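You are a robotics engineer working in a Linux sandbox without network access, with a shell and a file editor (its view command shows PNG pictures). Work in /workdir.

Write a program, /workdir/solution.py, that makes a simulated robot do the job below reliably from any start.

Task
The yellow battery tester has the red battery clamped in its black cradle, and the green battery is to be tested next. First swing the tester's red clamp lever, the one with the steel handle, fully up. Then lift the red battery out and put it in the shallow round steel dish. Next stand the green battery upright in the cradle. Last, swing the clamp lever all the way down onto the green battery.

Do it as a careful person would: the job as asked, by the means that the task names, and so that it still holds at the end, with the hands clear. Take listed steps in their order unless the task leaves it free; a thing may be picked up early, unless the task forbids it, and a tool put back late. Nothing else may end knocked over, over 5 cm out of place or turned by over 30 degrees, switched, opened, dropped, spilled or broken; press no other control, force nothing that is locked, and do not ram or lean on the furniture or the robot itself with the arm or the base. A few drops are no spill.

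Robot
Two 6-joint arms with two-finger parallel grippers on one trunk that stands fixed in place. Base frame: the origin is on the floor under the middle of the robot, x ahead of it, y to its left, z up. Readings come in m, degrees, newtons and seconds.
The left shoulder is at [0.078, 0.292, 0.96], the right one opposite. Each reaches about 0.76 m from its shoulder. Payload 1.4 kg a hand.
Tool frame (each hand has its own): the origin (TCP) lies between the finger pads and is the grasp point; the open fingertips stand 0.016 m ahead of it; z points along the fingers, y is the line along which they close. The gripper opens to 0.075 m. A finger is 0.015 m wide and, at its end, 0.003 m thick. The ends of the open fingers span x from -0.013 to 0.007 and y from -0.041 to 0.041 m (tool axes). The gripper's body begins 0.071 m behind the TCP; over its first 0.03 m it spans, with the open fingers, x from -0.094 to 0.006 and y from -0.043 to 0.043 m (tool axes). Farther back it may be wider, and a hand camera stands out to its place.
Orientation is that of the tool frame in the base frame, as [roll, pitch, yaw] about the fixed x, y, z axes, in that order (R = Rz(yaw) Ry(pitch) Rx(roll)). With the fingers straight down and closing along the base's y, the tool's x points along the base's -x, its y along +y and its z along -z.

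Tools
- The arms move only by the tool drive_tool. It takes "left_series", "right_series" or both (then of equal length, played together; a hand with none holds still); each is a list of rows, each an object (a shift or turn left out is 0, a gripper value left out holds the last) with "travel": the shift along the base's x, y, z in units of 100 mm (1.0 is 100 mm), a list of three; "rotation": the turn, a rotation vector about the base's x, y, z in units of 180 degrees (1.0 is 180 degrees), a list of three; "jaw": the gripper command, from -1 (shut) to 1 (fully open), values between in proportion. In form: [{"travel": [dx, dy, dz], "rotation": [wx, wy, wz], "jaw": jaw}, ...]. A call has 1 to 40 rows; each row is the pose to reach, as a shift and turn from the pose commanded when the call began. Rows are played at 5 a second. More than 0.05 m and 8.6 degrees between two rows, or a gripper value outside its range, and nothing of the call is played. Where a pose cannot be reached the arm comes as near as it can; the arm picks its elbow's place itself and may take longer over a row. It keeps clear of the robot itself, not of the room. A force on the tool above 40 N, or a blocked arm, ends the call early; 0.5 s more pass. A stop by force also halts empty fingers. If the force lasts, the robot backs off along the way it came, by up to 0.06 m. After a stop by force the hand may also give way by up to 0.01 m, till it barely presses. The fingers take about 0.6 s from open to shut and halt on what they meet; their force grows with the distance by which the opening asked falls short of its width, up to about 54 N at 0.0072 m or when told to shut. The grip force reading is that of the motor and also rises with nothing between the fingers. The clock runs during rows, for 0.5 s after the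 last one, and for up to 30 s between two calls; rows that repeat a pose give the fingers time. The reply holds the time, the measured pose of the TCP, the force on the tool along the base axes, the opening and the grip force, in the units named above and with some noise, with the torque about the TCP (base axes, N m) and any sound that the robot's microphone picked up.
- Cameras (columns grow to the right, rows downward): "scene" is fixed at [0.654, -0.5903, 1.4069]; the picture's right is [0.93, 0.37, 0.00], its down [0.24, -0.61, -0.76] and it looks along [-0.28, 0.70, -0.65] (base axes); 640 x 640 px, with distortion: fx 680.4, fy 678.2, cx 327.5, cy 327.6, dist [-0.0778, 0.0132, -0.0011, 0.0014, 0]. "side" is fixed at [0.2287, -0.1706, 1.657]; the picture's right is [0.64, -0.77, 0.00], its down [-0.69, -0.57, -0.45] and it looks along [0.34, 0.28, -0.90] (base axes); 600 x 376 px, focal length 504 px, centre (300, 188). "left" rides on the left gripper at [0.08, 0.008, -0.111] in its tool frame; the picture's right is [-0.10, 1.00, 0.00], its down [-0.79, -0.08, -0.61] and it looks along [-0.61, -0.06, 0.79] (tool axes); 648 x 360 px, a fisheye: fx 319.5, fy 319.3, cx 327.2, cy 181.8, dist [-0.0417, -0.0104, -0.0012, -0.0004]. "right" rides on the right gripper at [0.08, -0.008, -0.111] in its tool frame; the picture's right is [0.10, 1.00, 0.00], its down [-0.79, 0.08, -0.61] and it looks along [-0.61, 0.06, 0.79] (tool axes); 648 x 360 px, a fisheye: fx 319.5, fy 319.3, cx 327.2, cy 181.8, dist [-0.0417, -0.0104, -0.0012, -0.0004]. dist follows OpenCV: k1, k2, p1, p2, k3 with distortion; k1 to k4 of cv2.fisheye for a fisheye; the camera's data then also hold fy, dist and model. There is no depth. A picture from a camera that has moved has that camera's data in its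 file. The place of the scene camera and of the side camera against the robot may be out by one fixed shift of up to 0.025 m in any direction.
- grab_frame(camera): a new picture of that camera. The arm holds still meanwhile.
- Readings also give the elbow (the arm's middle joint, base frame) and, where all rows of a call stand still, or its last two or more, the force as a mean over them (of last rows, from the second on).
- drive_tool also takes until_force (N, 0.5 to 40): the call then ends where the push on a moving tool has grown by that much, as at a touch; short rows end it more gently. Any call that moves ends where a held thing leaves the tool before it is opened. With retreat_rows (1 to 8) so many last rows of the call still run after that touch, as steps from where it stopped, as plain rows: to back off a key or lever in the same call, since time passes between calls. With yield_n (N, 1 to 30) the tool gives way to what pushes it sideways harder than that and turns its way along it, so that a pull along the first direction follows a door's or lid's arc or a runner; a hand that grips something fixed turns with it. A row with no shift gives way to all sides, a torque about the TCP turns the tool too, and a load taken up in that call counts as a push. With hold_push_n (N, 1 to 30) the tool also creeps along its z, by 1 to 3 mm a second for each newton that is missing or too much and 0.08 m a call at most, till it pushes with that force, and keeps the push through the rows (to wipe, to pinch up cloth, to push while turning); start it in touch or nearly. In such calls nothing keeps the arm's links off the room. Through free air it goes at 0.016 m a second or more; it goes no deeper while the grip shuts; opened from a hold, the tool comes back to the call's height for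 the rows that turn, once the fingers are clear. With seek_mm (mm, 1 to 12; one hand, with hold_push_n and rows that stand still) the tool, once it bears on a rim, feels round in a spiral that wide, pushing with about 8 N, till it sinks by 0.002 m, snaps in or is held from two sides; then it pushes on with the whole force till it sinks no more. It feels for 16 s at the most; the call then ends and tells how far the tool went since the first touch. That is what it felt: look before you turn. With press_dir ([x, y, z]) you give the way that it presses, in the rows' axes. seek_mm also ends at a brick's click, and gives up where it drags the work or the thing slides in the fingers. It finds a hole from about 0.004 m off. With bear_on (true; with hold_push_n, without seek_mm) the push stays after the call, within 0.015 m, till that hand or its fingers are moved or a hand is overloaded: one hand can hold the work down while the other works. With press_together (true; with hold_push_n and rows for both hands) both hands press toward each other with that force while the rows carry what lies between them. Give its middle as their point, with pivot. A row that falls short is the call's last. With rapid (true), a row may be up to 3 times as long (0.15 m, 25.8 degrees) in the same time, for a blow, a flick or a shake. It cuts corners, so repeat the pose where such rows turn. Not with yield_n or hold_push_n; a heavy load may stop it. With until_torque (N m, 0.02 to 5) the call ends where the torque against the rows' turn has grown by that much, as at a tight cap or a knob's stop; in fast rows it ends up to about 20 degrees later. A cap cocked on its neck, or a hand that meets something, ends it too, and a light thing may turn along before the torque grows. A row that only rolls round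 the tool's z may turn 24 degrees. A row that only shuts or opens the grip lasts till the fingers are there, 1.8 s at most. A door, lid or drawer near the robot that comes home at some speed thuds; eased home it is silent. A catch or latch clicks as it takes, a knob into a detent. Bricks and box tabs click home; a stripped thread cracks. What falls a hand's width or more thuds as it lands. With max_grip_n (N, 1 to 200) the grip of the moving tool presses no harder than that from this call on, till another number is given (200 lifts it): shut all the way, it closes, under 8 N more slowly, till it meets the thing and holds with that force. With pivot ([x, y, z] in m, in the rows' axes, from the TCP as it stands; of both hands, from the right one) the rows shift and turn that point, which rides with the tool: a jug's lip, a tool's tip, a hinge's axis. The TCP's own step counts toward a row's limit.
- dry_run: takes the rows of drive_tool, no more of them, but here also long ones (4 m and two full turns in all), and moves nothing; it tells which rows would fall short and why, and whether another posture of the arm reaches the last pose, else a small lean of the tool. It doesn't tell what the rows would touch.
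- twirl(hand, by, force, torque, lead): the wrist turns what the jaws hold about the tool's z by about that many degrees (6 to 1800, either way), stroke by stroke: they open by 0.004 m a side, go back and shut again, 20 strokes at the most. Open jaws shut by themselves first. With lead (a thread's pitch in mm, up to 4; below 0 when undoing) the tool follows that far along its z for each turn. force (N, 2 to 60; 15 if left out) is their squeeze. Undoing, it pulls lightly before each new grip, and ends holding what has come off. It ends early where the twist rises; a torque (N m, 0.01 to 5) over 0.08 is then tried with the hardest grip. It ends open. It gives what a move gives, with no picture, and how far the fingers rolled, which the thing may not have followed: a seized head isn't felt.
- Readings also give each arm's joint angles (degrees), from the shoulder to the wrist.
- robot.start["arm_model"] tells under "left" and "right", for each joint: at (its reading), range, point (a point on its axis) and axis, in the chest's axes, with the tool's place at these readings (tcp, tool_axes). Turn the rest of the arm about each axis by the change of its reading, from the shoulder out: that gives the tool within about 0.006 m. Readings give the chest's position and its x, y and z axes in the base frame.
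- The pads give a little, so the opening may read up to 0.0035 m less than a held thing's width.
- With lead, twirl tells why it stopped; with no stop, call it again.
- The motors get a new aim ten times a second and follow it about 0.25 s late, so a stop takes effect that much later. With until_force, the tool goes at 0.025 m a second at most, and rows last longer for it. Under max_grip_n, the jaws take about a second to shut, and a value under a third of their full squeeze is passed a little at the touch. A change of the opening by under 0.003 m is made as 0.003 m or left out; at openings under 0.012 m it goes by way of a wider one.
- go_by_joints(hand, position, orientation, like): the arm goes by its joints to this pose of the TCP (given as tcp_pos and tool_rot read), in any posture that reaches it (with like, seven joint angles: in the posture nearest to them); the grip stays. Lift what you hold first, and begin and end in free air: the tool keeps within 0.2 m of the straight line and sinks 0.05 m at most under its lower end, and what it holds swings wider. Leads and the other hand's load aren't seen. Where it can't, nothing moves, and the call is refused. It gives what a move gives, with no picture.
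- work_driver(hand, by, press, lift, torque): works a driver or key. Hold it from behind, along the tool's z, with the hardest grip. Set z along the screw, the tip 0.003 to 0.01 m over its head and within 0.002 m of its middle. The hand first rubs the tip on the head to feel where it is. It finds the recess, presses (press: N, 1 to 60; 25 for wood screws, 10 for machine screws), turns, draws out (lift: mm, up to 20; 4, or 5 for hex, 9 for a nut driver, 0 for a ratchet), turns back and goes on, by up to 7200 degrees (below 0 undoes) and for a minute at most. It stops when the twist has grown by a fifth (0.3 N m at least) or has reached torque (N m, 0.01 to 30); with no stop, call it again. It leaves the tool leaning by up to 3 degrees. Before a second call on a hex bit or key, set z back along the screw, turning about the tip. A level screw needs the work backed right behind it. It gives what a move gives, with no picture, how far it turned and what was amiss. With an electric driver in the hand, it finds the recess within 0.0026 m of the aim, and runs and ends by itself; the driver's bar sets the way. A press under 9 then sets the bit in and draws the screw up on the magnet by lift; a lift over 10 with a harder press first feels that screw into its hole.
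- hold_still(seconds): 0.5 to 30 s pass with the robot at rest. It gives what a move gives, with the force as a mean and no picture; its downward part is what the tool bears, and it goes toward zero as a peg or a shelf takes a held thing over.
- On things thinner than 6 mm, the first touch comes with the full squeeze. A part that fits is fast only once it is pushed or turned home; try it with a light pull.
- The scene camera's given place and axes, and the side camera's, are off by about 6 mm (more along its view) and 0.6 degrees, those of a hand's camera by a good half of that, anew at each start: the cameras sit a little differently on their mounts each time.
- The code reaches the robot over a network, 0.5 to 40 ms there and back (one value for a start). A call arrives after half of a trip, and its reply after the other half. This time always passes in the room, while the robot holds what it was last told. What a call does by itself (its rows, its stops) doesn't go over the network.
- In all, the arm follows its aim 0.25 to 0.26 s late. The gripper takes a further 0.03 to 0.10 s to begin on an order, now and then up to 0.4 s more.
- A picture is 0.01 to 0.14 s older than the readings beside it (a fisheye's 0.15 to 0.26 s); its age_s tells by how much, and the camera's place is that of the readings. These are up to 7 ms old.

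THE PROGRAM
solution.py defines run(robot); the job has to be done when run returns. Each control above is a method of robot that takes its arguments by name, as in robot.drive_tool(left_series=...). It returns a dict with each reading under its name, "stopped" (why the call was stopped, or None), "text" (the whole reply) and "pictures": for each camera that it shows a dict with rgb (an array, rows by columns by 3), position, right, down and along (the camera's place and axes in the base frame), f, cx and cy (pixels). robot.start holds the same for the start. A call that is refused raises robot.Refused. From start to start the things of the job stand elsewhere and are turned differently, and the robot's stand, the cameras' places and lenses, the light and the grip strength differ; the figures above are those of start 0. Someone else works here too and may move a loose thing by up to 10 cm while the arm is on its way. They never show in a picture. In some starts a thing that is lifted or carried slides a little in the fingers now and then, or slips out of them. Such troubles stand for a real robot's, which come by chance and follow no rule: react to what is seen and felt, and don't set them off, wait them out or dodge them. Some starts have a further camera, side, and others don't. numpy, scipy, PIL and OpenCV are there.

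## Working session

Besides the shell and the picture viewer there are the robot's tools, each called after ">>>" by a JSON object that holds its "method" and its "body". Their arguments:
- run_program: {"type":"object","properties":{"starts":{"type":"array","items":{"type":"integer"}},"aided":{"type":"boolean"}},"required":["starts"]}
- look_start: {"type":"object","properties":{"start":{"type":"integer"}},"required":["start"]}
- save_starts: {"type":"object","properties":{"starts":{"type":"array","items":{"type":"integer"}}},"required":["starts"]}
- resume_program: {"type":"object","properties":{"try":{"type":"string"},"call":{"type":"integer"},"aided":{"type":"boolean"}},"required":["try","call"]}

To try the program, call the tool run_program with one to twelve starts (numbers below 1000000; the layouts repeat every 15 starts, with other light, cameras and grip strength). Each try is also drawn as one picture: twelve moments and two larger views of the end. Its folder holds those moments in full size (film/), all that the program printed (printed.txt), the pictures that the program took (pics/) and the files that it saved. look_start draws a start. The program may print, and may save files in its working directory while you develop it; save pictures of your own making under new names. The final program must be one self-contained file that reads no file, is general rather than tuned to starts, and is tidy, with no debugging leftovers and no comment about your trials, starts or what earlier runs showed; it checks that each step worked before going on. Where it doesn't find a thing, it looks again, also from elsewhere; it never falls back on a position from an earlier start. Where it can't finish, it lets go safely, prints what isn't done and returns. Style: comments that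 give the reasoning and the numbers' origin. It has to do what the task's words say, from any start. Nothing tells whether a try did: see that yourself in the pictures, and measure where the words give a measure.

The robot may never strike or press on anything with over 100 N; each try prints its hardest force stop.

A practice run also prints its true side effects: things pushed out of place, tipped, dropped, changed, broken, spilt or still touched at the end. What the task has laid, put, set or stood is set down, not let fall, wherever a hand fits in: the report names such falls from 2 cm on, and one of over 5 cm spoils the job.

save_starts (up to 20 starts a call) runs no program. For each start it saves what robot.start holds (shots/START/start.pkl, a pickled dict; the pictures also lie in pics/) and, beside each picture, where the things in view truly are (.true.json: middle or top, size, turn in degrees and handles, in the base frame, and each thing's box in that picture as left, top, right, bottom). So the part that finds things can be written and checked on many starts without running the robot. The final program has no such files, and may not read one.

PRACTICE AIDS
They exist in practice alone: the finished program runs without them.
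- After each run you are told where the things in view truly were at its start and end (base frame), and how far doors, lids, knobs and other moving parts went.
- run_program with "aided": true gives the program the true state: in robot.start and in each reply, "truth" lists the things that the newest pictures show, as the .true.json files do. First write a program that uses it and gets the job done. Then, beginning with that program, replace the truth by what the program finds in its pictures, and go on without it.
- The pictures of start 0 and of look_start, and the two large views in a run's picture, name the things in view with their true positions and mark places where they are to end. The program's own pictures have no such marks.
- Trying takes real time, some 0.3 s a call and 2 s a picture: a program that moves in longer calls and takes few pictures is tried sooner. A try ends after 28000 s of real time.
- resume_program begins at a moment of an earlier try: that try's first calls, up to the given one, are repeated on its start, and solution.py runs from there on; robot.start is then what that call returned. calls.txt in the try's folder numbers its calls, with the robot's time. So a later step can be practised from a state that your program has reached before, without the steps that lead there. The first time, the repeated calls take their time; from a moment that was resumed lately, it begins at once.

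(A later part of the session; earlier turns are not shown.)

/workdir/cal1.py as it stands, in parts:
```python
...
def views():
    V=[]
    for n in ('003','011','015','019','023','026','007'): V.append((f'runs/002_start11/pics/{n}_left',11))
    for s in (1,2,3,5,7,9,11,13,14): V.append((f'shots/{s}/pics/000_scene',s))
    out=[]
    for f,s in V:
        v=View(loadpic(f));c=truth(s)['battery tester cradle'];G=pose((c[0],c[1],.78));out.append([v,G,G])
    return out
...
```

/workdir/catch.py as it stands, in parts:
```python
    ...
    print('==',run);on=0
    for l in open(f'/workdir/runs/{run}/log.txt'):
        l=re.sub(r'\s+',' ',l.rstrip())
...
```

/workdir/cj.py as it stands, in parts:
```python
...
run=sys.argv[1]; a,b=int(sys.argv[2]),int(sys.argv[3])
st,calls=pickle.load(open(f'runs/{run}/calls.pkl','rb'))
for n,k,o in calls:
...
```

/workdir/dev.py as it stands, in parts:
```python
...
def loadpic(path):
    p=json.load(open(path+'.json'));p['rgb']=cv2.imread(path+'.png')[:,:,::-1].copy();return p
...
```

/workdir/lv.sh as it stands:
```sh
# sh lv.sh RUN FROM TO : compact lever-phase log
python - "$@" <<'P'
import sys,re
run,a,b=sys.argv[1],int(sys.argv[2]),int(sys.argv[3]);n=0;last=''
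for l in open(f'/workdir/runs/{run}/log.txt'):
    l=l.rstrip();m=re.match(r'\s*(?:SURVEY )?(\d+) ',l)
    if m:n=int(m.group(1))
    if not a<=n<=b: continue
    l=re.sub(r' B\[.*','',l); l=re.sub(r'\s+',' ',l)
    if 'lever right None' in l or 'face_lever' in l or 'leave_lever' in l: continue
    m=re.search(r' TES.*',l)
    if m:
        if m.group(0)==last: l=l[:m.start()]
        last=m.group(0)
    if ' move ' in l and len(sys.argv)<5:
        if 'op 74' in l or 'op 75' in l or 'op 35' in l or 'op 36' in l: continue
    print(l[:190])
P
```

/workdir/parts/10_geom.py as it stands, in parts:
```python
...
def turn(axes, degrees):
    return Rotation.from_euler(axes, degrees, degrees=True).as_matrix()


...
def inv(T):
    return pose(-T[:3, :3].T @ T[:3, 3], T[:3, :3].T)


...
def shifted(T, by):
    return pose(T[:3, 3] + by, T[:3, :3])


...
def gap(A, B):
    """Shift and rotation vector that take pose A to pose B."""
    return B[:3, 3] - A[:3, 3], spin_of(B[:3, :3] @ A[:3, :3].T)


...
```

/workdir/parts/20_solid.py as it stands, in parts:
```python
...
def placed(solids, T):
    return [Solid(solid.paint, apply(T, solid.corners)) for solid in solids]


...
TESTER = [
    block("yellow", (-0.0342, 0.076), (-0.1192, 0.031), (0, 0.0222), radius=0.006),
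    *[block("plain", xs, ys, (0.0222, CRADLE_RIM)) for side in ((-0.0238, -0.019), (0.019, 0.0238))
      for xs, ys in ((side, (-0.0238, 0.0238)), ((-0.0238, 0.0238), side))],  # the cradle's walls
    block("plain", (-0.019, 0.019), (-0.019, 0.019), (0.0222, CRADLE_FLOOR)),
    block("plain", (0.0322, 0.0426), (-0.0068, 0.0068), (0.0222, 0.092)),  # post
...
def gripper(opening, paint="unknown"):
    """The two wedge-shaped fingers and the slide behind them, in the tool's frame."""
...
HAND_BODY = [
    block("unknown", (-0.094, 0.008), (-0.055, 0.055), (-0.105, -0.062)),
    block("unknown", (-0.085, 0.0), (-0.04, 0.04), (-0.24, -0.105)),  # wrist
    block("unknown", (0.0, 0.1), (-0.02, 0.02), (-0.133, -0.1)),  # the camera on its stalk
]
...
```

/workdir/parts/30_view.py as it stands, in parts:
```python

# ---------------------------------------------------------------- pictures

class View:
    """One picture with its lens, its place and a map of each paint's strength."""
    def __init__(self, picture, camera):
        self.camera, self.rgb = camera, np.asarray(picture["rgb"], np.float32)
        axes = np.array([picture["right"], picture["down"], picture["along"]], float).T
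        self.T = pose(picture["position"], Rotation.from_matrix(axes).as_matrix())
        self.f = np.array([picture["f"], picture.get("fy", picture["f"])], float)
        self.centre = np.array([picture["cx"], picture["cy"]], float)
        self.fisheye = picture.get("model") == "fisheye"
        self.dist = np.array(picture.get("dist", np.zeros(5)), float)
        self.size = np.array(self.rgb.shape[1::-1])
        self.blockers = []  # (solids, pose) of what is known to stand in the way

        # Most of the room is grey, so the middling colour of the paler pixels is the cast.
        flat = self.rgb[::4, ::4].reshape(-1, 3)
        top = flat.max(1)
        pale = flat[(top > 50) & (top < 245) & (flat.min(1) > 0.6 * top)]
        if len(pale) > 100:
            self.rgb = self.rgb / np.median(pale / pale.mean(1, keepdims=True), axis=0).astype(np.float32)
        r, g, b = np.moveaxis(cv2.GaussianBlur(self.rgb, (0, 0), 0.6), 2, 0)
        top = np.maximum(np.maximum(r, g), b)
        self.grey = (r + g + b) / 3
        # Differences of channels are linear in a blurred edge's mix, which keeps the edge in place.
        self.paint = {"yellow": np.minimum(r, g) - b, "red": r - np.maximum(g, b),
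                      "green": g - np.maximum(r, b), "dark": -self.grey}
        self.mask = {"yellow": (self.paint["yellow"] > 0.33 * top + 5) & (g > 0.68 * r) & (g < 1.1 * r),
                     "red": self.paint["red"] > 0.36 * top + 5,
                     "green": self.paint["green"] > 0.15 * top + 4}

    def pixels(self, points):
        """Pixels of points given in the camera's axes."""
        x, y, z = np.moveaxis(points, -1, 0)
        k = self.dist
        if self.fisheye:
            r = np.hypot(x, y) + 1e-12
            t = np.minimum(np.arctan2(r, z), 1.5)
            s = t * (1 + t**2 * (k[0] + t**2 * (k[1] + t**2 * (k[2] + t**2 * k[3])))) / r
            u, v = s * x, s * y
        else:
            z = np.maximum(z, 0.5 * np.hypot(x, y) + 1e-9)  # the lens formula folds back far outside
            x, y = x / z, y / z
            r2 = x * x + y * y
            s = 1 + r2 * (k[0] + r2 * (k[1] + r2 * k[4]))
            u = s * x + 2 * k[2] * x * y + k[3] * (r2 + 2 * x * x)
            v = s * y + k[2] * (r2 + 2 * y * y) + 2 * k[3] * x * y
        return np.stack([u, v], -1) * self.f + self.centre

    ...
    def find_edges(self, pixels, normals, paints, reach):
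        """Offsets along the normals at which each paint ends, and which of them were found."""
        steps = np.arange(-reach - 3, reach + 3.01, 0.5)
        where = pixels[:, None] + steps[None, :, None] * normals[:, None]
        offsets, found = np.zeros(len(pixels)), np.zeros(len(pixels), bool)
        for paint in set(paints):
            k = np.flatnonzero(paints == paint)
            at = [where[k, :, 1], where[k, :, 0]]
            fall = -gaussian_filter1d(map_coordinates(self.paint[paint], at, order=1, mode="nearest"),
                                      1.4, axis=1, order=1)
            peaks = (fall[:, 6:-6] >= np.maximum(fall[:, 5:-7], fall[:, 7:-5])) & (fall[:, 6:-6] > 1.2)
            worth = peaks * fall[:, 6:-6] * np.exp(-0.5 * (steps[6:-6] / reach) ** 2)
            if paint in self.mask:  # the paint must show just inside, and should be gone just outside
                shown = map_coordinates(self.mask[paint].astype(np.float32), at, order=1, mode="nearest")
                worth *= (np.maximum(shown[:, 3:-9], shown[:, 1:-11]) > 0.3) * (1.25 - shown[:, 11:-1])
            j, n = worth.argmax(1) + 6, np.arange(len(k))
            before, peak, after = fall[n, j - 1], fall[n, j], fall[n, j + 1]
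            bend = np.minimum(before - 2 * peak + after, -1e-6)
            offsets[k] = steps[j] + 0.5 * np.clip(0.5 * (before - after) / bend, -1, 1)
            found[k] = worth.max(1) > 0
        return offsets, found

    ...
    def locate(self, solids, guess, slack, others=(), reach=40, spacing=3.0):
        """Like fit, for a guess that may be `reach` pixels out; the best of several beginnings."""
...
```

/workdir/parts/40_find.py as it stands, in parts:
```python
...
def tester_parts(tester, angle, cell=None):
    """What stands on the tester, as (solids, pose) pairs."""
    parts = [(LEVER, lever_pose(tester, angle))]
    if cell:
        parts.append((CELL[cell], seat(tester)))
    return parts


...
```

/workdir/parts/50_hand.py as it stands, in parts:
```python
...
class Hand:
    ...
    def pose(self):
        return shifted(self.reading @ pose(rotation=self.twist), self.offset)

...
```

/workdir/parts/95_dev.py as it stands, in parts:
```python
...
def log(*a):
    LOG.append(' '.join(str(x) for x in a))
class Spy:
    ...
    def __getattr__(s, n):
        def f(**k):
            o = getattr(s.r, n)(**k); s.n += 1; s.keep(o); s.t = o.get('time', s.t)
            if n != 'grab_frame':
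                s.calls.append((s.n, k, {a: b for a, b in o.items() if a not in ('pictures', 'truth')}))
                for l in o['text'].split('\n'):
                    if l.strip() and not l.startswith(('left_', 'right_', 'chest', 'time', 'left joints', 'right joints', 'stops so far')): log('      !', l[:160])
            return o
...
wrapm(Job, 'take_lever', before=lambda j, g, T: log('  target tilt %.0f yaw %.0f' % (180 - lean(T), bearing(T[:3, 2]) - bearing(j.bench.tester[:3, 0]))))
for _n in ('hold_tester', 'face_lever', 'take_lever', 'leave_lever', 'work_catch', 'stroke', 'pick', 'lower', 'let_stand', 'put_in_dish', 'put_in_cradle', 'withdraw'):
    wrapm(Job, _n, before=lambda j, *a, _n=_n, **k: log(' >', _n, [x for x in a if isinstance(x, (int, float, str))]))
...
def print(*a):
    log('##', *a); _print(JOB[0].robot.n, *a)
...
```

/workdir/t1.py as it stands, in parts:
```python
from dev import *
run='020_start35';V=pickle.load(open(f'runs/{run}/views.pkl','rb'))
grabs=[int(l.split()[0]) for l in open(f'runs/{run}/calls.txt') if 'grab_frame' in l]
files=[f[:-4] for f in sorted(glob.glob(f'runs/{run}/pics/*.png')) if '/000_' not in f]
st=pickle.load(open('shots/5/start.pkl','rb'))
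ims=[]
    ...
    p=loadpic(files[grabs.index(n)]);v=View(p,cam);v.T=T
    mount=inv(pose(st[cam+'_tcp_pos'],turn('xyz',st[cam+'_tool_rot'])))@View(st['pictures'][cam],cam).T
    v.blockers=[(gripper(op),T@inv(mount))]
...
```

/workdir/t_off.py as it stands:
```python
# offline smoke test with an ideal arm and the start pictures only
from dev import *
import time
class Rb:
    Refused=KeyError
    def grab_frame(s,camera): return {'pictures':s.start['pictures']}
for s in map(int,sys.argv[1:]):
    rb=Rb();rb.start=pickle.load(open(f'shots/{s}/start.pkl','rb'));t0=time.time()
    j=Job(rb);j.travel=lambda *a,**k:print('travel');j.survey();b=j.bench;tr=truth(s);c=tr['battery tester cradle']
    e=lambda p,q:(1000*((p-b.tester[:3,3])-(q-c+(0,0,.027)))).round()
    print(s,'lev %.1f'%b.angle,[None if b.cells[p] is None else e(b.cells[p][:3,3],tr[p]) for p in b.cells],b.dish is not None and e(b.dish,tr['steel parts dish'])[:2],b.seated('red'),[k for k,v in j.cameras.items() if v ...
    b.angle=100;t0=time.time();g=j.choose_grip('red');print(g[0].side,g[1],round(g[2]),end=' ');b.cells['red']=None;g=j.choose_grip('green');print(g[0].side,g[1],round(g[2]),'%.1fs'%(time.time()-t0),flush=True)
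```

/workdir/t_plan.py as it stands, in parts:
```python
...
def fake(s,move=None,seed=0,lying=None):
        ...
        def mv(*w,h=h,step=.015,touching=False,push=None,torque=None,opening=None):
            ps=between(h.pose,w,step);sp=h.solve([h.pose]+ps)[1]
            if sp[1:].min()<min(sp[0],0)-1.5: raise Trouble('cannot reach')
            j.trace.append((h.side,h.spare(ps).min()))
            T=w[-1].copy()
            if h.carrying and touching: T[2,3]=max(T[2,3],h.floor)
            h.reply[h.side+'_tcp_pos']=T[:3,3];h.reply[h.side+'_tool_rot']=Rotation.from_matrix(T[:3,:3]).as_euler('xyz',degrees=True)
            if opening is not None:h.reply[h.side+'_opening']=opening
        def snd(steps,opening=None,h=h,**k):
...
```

View /workdir/v/a.png

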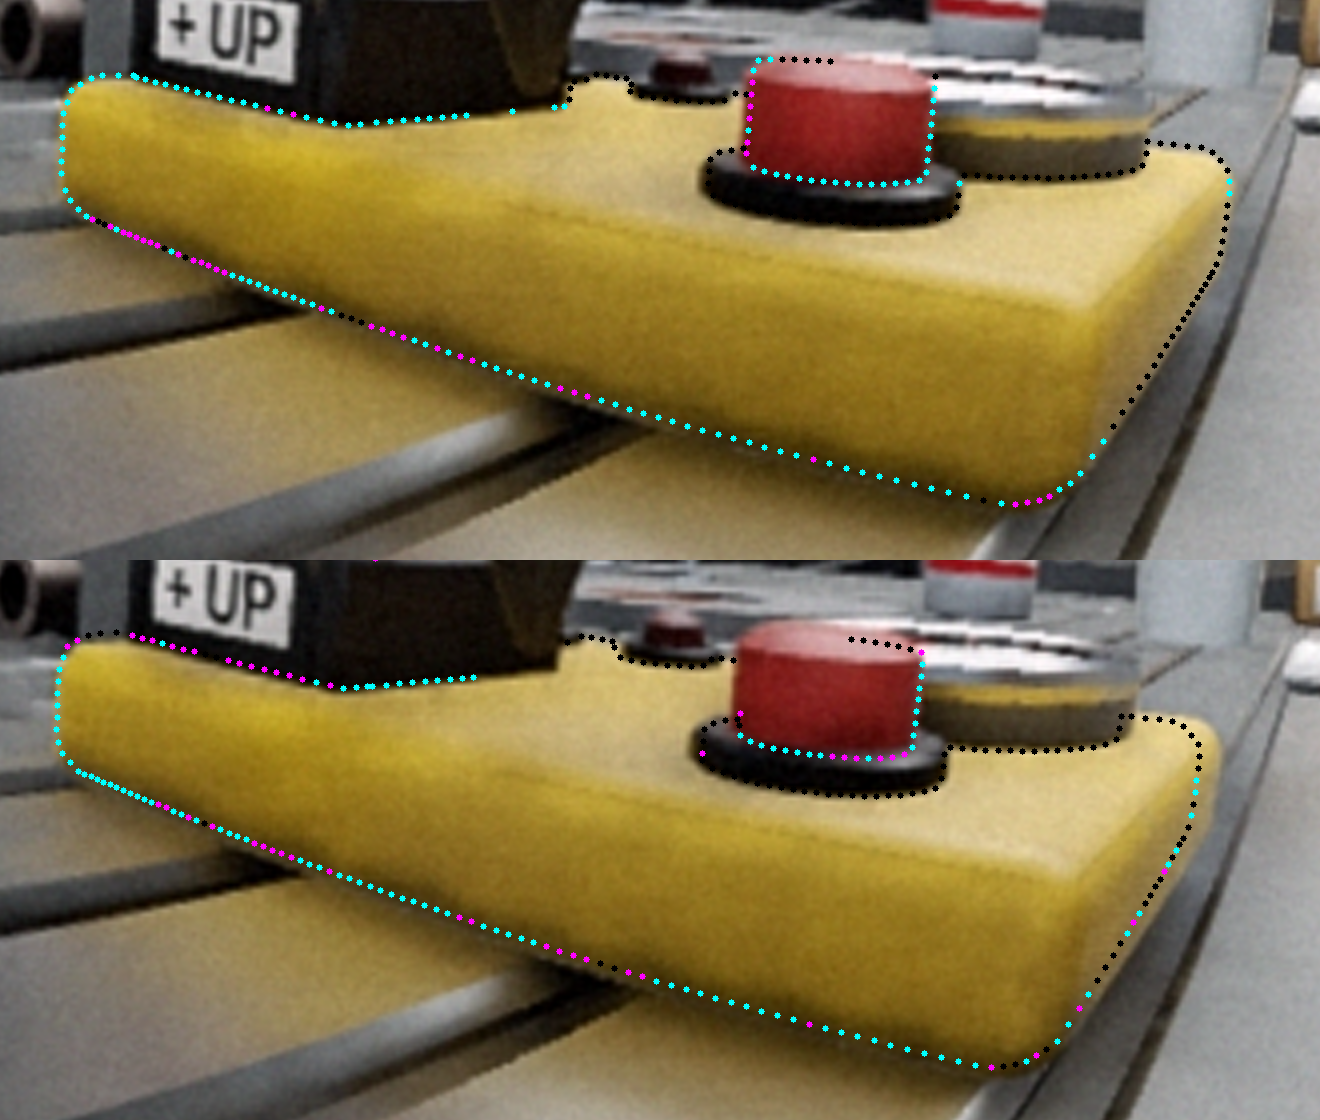

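```bash
cd /workdir; cat > t_loc.py <<'P'
# replays the hand cameras' tester fits of run 020 (blockers approximated)
from dev import *
import re
out=[]
for run in sorted(glob.glob('runs/020_start*'))[int(sys.argv[2])::2]:
    V=pickle.load(open(f'{run}/views.pkl','rb'));st,calls=pickle.load(open(f'{run}/calls.pkl','rb'))
    grabs=[int(l.split()[0]) for l in open(f'{run}/calls.txt') if 'grab_frame' in l]
    files=[f[:-4] for f in sorted(glob.glob(f'{run}/pics/*.png')) if '/000_' not in f]
    s0=pickle.load(open('shots/5/start.pkl','rb'))
    L={};close=set();seated='red';inlever=0
    for l in open(f'{run}/log.txt'):
        if '> take_lever' in l: inlever=2
        if 'Step: stand' in l or 'put_in_dish' in l: seated=None
        if 'Step: swing the lever down' in l: seated='green'
        m=re.match(r'\s*(\d+) (left|right) loc tester sh (\S+) .* LEV (\S+)',l)
        if m and m.group(4)!='None':
            L[int(m.group(1))]=(float(m.group(4)),seated,inlever>0,float(m.group(3)));inlever-=1
    for n,cam,T,what,F,G in V:
        if what!='tester' or n not in L or cam not in('left','right'): continue
        ang,seated,cl,sh=L[n];o=[c for c in calls if c[0]<n][-1][2]
        v=View(loadpic(files[grabs.index(n)]),cam);v.T=T
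        mount=inv(pose(s0[cam+'_tcp_pos'],turn('xyz',s0[cam+'_tool_rot'])))@View(s0['pictures'][cam],cam).T
        oth='left' if cam=='right' else 'right';tool=T@inv(mount)
        rd=lambda s:pose(o[s+'_tcp_pos'],turn('xyz',o[s+'_tool_rot']))
        v.blockers=[(gripper(max(o[cam+'_opening'],.001)),tool),(gripper(o[oth+'_opening'])+HAND_BODY,shifted(rd(oth),(tool-rd(cam))[:3,3]))]
        parts=tester_parts(G,ang,seated)
        model=TESTER+[s for so,P in parts if cl for s in placed(so,inv(G)@P)]
        P,share,count=v.locate(model,G,[.01]*3+[3]*3,[] if cl else parts,80 if cl else 40)
        fix=G@inv(P)@tool
        out.append((run[14:],n,cam,cl,sh,share,count,1000*gap(tool,fix)[0],np.degrees(np.linalg.norm(gap(tool,fix)[1]))))
pickle.dump(out,open(f'loc_{sys.argv[1]}{sys.argv[2]}.pkl','wb'))
P
(python t_loc.py a 0 & python t_loc.py a 1; wait)
python - <<'P'
p='/workdir/parts/30_view.py'; s=open(p).read()
old=s[s.index('        self.mask = {"yellow"'):s.index('    def pixels')]
new='''        # 1 is the least that counts as paint; glancing light pales it to half that along an edge.
        self.strength = {"yellow": self.paint["yellow"] / (0.33 * top + 5) * (g > 0.68 * r) * (g < 1.1 * r),
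                         "red": self.paint["red"] / (0.36 * top + 5),
                         "green": self.paint["green"] / (0.15 * top + 4)}
        self.mask = {paint: strength > 1 for paint, strength in self.strength.items()}

'''
s=s.replace(old,new)
old=s[s.index('                shown = map_coordinates(self.mask'):s.index('            j, n = worth.argmax')]
new='''                shown = np.clip(2 * map_coordinates(self.strength[paint], at, order=1, mode="nearest") - 0.9, 0, 1)
                worth *= np.maximum(shown[:, 3:-9], shown[:, 1:-11]) * (1.25 - shown[:, 11:-1])
'''
s=s.replace(old,new)
open(p,'w').write(s)
P
(python t_loc.py b 0 & python t_loc.py b 1; wait)
cat > t_cmp.py <<'P'
import pickle,sys,numpy as np
np.set_printoptions(precision=1,suppress=True)
A,B=[sum((pickle.load(open(f'loc_{k}{i}.pkl','rb')) for i in (0,1)),[]) for k in sys.argv[1:3]]
for cl in (False,True):
    for nm,X in (('orig',[a[4] for a in A if a[3]==cl]),('A',[a[5] for a in A if a[3]==cl]),('B',[a[5] for a in B if a[3]==cl])): print(cl,nm,len(X),(100*np.percentile(X,[0,2,10,50])).round())
for a,b in zip(A,B):
    if np.linalg.norm(a[7]-b[7])>3 or b[5]<.6 or np.linalg.norm(b[7])>18: print(a[:4],a[4],'%.2f %d'%a[5:7],a[7],'%.1f'%a[8],'-> %.2f %d'%b[5:7],b[7],'%.1f'%b[8])
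P
python t_cmp.py a b
```

```text
False orig 249 [ 0. 46. 71. 88.]
False A 249 [ 0. 45. 69. 87.]
False B 249 [ 0. 76. 87. 97.]
True orig 140 [55. 59. 67. 80.]
True A 140 [53. 55. 64. 77.]
True B 140 [64. 65. 70. 80.]
('0', 87, 'left', True) 0.85 0.74 95 [-1.9  2.4  5.4] 2.9 -> 0.80 100 [-5.1  4.1  7.1] 1.9
('0', 115, 'left', False) 0.0 0.00 0 [0. 0. 0.] 0.0 -> 0.00 0 [0. 0. 0.] 0.0
('30', 6, 'left', False) 0.89 0.87 147 [-13.5  13.5   9.7] 3.8 -> 0.93 157 [-13.5  13.5   9.8] 3.8
('30', 25, 'right', False) 0.94 0.93 120 [-15.5   9.5   6.7] 2.5 -> 0.98 126 [-15.3   9.5   6.7] 2.4
('30', 64, 'left', True) 0.63 0.60 72 [-1.4 -3.9  1.1] 1.9 -> 0.67 83 [ 2.7 -3.2  1.9] 2.2
('30', 116, 'left', False) 0.0 0.00 0 [ 0. -0.  0.] 0.0 -> 0.00 0 [ 0. -0.  0.] 0.0
('34', 90, 'left', False) 0.47 0.47 25 [-4.7  6.   4.8] 1.1 -> 0.88 49 [-0.3  2.2  3.5] 0.8
('31', 53, 'left', True) 0.74 0.77 83 [ 6.8 -2.4  2.4] 6.1 -> 0.70 80 [-2.2 -3.7  0. ] 2.2
('31', 94, 'left', False) 0.0 0.00 0 [0. 0. 0.] 0.0 -> 0.00 0 [0. 0. 0.] 0.0
('31', 123, 'left', False) 0.77 0.77 49 [ 4.1 -1.2  7.6] 3.8 -> 0.85 46 [-1.9  1.4  1.9] 0.6
('35', 6, 'left', False) 0.74 0.75 127 [18.1  8.8  3.1] 1.6 -> 0.89 151 [18.1  8.6  3.2] 1.6
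('35', 11, 'right', False) 0.88 0.86 61 [ 8.3  5.3 16.5] 3.9 -> 0.92 65 [ 8.2  4.9 16.5] 3.9
('35', 17, 'right', False) 0.51 0.49 137 [-1.8 -2.5  0.8] 1.0 -> 0.77 224 [ 0.7 -0.6  0.2] 0.2
('35', 24, 'left', True) 0.59 0.68 107 [-3.5 19.8 -0.1] 3.6 -> 0.80 125 [-3.1 22.5 -1.9] 7.3
('35', 37, 'left', False) 0.86 0.86 163 [-1.4 28.2 -0.2] 7.1 -> 0.90 171 [-1.4 28.3 -0.1] 7.1
('35', 72, 'right', False) 0.46 0.45 127 [-2.6 -1.3  1. ] 1.1 -> 0.76 222 [0.7 0.6 0.2] 0.3
('35', 193, 'left', False) 0.0 0.00 0 [0. 0. 0.] 0.0 -> 0.00 0 [0. 0. 0.] 0.0
```

```bash
cd /workdir; python t_off.py 0 1 2 3 4 5 6 7 8 9 > /tmp/o1 & python t_off.py 10 11 12 13 14 15 16 17 18 19 > /tmp/o2; wait; cat /tmp/o1 /tmp/o2 | cut -c1-130
```

```text
0 lev 0.2 [array([-0., -0., -1.]), array([-0.,  2., -1.])] [ 0. -3.] True ['scene', 'side'] 6.7s left 54 -8 left 45 -13 1.2s
1 lev 0.9 [array([ 1., -0., -1.]), array([-1., -1., -1.])] [ 4. -3.] True ['scene', 'side'] 5.5s left 45 10 left 45 -33 0.7s
2 lev 0.9 [array([-1.,  0., -1.]), array([-1.,  0., -1.])] [1. 0.] True ['scene', 'side'] 5.0s right 38 -17 left 45 -25 1.1s
3 lev 1.7 [array([-0., -0., -1.]), array([-0.,  1., -1.])] [-1. -3.] True ['scene', 'side'] 6.0s right 38 1 right 50 40 1.0s
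4 lev 1.0 [array([ 1., -0., -1.]), array([ 1., -1., -1.])] [ 2. -3.] True ['scene', 'side'] 6.3s left 45 11 left 45 -1 0.6s
5 lev 0.7 [array([ 1., -0., -1.]), array([-0.,  1., -1.])] [2. 3.] True ['scene', 'side'] 6.6s right 45 9 left 45 -17 0.8s
6 lev 1.0 [array([ 1., -0., -1.]), array([-0., -0., -1.])] [-2. -1.] True ['scene', 'side'] 5.8s left 45 -8 left 45 -28 1.2s
7 lev 1.0 [array([-0., -0., -1.]), array([-0.,  0., -1.])] [ 1. -2.] True ['scene', 'side'] 6.2s right 45 7 left 50 -9 1.2s
8 lev 1.0 [array([ 1., -0., -1.]), array([-1.,  0., -1.])] [ 3. -3.] True ['scene', 'side'] 5.4s left 50 -10 left 45 -20 1.2s
9 lev 1.0 [array([-0., -0., -1.]), array([-1., -1., -1.])] [ 2. -4.] True ['scene', 'side'] 4.8s left 54 -2 left 45 -3 0.9s
10 lev 0.7 [array([ 1., -0., -1.]), array([ 1.,  1., -1.])] [-0. -1.] True ['scene', 'side'] 5.7s left 50 0 left 50 4 1.0s
11 lev 1.3 [array([-1.,  0., -1.]), array([ 1.,  1., -1.])] [-4. -1.] True ['scene', 'side'] 6.5s left 54 3 left 45 -14 1.1s
12 lev 0.6 [array([ 1., -0., -1.]), array([ 1.,  1., -1.])] [-1. -1.] True ['scene', 'side'] 5.3s right 45 27 left 45 -9 1.3s
13 lev 0.6 [array([-0.,  0., -1.]), array([-0., -0., -1.])] [-2. -3.] True ['scene', 'side'] 5.8s left 45 12 left 45 -7 0.9s
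14 lev 1.1 [array([-0.,  0., -1.]), array([ 0., -1., -1.])] [-1. -0.] True ['scene', 'side'] 5.1s left 45 -9 left 45 -13 1.2s
15 lev 0.4 [array([-0.,  0., -1.]), array([ 0.,  1., -1.])] [ 1. -1.] True ['scene', 'side'] 5.7s left 54 -7 left 45 -13 1.6s
16 lev 1.0 [array([ 1.,  0., -1.]), array([ 0.,  3., -1.])] [1. 2.] True ['scene', 'side'] 5.9s left 45 12 left 45 32 0.8s
17 lev 1.4 [array([-0.,  0., -1.]), array([-1.,  0., -1.])] [-1. -3.] True ['scene', 'side'] 5.9s right 38 -1 right 50 39 1.4s
18 lev 0.8 [array([-0., -0., -1.]), array([-1., -0., -1.])] [-0. -1.] True ['scene', 'side'] 3.7s left 54 -1 right 45 42 1.5s
19 lev 1.2 [array([ 0., -0., -1.]), array([-1.,  0., -1.])] [ 1. -3.] True ['scene', 'side'] 5.1s left 54 -2 left 45 2 0.9s
```

```bash
cd /workdir; python - <<'P'
import re
n=0
for l in open('runs/020_start0/log.txt'):
    m=re.match(r'\s*(?:SURVEY )?(\d+) ',l)
    if m:n=int(m.group(1))
    if 139<=n<=168 and 'scene' not in l:
        l=re.sub(r'LEV \S+ TES \[.*?\] \S+ t0','',l.rstrip());l=re.sub(r' str .*','',l);print(re.sub(r'\s+',' ',l)[:170])
P
sh lv.sh 020_start0 205 220 | cut -c1-150 | grep -v "scene loc [rg]\|find_c\|dish sc"
```

```text
 139 t320 l move [-13.2 101. 71.8] err [ 1.4 -0.2 2.4] [-0.1 -0.3 0.1] F [ 0. -0. -3.] My -0.08 op 30.6
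 140 left loc tester sh 0.92 n 194 d [-0.3 4.9 1.3] [0.2 0. 0.7] B[0.512, -0.188, 0.814] t0 B[0.602, 0.166, 0.838] t0
 140 left loc green sh 0.93 n 126 d [ 0.1 -0.5 -0. ] [ 0.7 0.1 -0. ]
 held [ 8.1 -0.5 10.4] axis [-0.719, -0.016, -0.694] foot [-10.4 96.1 28. ] lean 0.9
 > put_in_cradle []
 141 t325 l move [-1.7 0.1 98.4] err [ 0.2 -0.3 -0.7] [ 0. 0. -0.5] F [-4. 2. -1.] My -0.02 op 30.6
 142 left loc tester sh 0.90 n 170 d [-0.4 6.4 0.6] [2.1 0.1 0.1] B[0.512, -0.188, 0.814] t0 B[0.609, 0.068, 0.866] t3
 142 left loc green sh 0.96 n 129 d [-0.6 0.1 0. ] [-0.4 -0. -0. ]
 held [ 8.4 -0.3 10. ] axis [-0.72, -0.009, -0.694] foot [ 0. -4.8 55.9] lean 2.4
 143 t327 l move [-1.2 0.8 91.6] err [0.2 0.6 2.6] [-0.1 0. -0.1] F [-3. 2. -0.] My 0.04 op 30.6
 144 t328 l move [-1.8 0.2 87.9] err [-0.4 -0. -1.1] [-0.1 0. -0. ] F [ 1. 0. -0.] My 0.07 op 30.6
 145 left loc tester sh 0.92 n 221 d [-0.4 0.5 0.4] [ 0.3 0.2 -0.2] B[0.512, -0.188, 0.814] t0 B[0.609, 0.071, 0.856] t1
 145 left loc green sh 0.95 n 126 d [-0.1 -0.1 0.1] [ 0.8 -0.6 0. ]
 held [ 8.5 -0.5 9.8] axis [-0.711, -0.021, -0.703] foot [-0. -0.2 45.5] lean 0.9
 > lower [0.008]
 146 t330 l move [-1.1 -0.6 81.8] err [ 0. -1.1 -1.7] [-0.2 0.3 -0.2] F [-7. 4. -1.] My -0.05 op 30.6
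 147 t331 l move [ 1. -0.3 81.9] err [ 2.1 -0.9 4.1] [-0.3 -0.4 0.1] F [ 1. -1. -1.] My 0.02 op 30.6
 148 t332 l move [ 1.7 -0.8 81.6] err [ 2.8 -1.4 3.7] [-0.4 -0.9 -0.1] F [ 2. -1. -0.] My -0.02 op 30.6
 149 t334 l move [ 2.1 -0.3 81.1] err [ 3.2 -0.9 3.5] [-0.4 -1. 0.1] F [ 1. -1. 2.] My 0.11 op 30.6
## Trouble: the green battery stopped on the cradle's rim
 > withdraw []
 150 t335 l move [ 2.1 -0.6 81.1] err [-0. -0.3 -0. ] [-0. -0. -0.] F [-3. 1. 1.] My 0.06 op 30.6 str
 151 t337 l move [ -2.1 1.7 103.2] err [-4.2 2.4 -7.9] [0.6 1.4 0.1] F [-1. 0. -4.] My -0.04 op 30.6 str
SURVEY 152 tester [600.9 76.6 780. ] -0.7 lev 99.6 {'red': (array([ -93.7, -261.1, 33.1]), 1), 'green': (array([ 0.5, 1.1, 90.3]), 0)} dish [ -94.1 -258.3 0. ] cpu 37
 TESTER off home [ 8.8 -2.4] -0.5
## Step: stand the green battery in the cradle
 > put_in_cradle []
 153 t342 l move [-6.5 1.3 90. ] err [-5.4 0.8 -9. ] [ 0.5 1.5 -0.5] F [-2. 1. -0.] My -0.01 op 30.6 str
 154 t343 l move [-3.9 2.6 94.4] err [-2.7 2.1 -4.6] [0.4 0.8 0.1] F [ 0. -1. -3.] My 0.04 op 30.6 str
 155 left loc tester sh 0.89 n 203 d [1.6 1.5 0.6] [-0.2 -0.1 0. ] B[0.512, -0.188, 0.814] t0 B[0.604, 0.072, 0.862] t1
 155 left loc green sh 0.91 n 122 d [-0.2 0.1 0.1] [-0.4 -0.1 0. ]
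 held [ 8.5 -0.4 9.6] axis [-0.711, -0.013, -0.703] foot [-5. 0.5 51.9] lean 0.9
 156 t345 l move [-4.5 1.6 81.3] err [-3.6 1.3 -7.6] [0.5 0.9 0.1] F [-3. 2. -1.] My 0.08 op 30.6 str
 157 t346 l move [-2.7 -0.5 86.8] err [-1.8 -0.9 -2.1] [-0.2 0.5 -0.3] F [ 4. -2. -3.] My 0.05 op 30.6 str
 158 t348 l move [-1.3 0.7 87.8] err [-0.4 0.3 -1.1] [0.1 0.1 0.1] F [-2. 1. -2.] My 0.02 op 30.6 str
 159 left loc tester sh 0.92 n 218 d [ 0.1 0.9 -0.3] [0.1 0.1 0.2] B[0.512, -0.188, 0.814] t0 B[0.608, 0.071, 0.856] t1
 159 left loc green sh 0.92 n 124 d [-0.1 -0. 0.1] [ 0. 0.8 -0. ]
 held [ 8.5 -0.4 9.4] axis [-0.721, -0.016, -0.692] foot [-1.2 -0.5 46.4] lean 0.9
 > lower [0.008]
 160 t349 l move [-3.3 0.9 81.6] err [-2.3 0.5 -2.5] [ 0.1 0.6 -0.2] F [ 7. -4. 0.] My 0.12 op 30.6
 161 t350 l move [-2.2 0.3 75.8] err [-1.2 -0.1 -1.8] [ 0.1 0.5 -0.1] F [-3. 2. 1.] My 0.04 op 30.6
 162 t352 l move [-0.9 0.8 69.3] err [ 0.1 0.3 -2.5] [0.3 0.1 0.3] F [ 0. 0. -0.] My 0.06 op 30.6
 163 t353 l move [ 1.1 1.4 69. ] err [2.1 0.9 3.7] [ 0.2 -0.4 0.1] F [ 0. -1. 2.] My 0.15 op 30.6
 164 t354 l move [ 1.4 -0.7 68.5] err [ 2.4 -1.2 3.5] [-0.1 -1.1 0.1] F [-1. -0. 3.] My 0.04 op 30.6
 165 t356 l move [ 2.1 0.6 68.7] err [3.1 0.1 4.2] [-0.1 -1.1 0.2] F [-3. 2. 1.] My 0.05 op 30.6
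 > let_stand []
 166 t357 l move [ 1.1 0.8 69.3] err [-1. 0.2 0.6] [0. 0.5 0.1] F [-5. 2. 0.] My 0.01 op 30.6 str
 168 t361 l move [-30.8 -5.4 111.2] err [ 2.9 -1. 6.5] [-0.6 -1.2 0.1] F [ 6. -3. -0.] My -0.03 op 56.4 str
 > withdraw []
 205 t446 l move [ -9.7 1.3 171.3] err [0.6 1.3 1. ] [0.3 0.3 0. ] F [-4. 3. -0.] My 0.00 op 30.6 str
 206 left loc tester sh 0.86 n 113 d [ 1.5 -0.5 -0.6] [-0.1 -0.3 -0.4] LEV 44.4 TES [0.615, 0.037, 0.826] -89.0 t0
 207 t448 l move [ 1.4 -0.7 159.7] err [-0.3 -0.7 2.7] [ 0. 0. -0.] F [-5. 2. -0.] My 0.05 op 30.6 str
 208 left loc tester sh 0.83 n 135 d [-0. -0.9 0.2] [-0.2 0.2 0. ] LEV 44.4
 209 t451 l move [ 14.6 0.2 143.5] err [-1.8 0.2 2.9] [-0.1 -0.1 0. ] F [-3. 1. 0.] My 0.01 op 30.6 str
 210 t452 l move [ 16.9 0. 142.4] err [0.5 0.1 1.8] [-0. -0. 0.1] F [-4. 1. 0.] My 0.00 op 30.6 str
 211 grip 7.1 F 53.8
 212 t461 l move [ -1.4 -5.5 119.4] err [-1.3 2.3 -3.8] [0.5 1. 0.3] F [0. 1. 1.] My 0.16 op 7.1 str [ 0.1 0. 0.1 -1.2 0. -0.1]
 213 t462 l move [ -8. 2. 119.1] err [ 0.1 0.1 -0.3] [ 0. -0.2 -0. ] F [-0. 0. 1.] My 0.11 op 7.1 str
 215 t465 l move [-45.5 0. 128.9] err [ 1.3 -1.6 -0. ] [-0. -0.2 -0.1] F [ 4. -2. -1.] My 0.06 op 33.0 str
 > withdraw []
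 217 t477 l move [-343. 341.9 247.2] err [ 0.4 2.3 -2.8] [-0.1 0.2 0.1] F [-1. -2. -2.] My -0.05 op 33.0 str
 218 scene loc tester sh 0.99 n 244 d [-6.4 7.2 -0. ] [-0. 0. 1.1] LEV 11.1
 218 lever scene [10.05, 0.9] LEV 11.1
SURVEY 218 tester [585.7 86.3 780. ] 0.9 lev 10.1 {'red': (array([ -86. , -268.1, 33.1]), 2), 'green': (array([ 0.3, -0. , 56. ]), 0)} dish [ -86.3 -2
 TESTER off home [-6.4 7.2] 1.1
## Step: swing the lever down
 > work_catch [-1]
 220 left loc tester sh 0.90 n 190 d [-12. -19.9 7.8] [-3.7 2.2 0.1] LEV 11.1 TES [0.615, 0.037, 0.826] -89.0 t0
 220 lever left [11.81, 0.84] LEV 11.1
 > take_lever []
 target tilt 72 yaw -82
```

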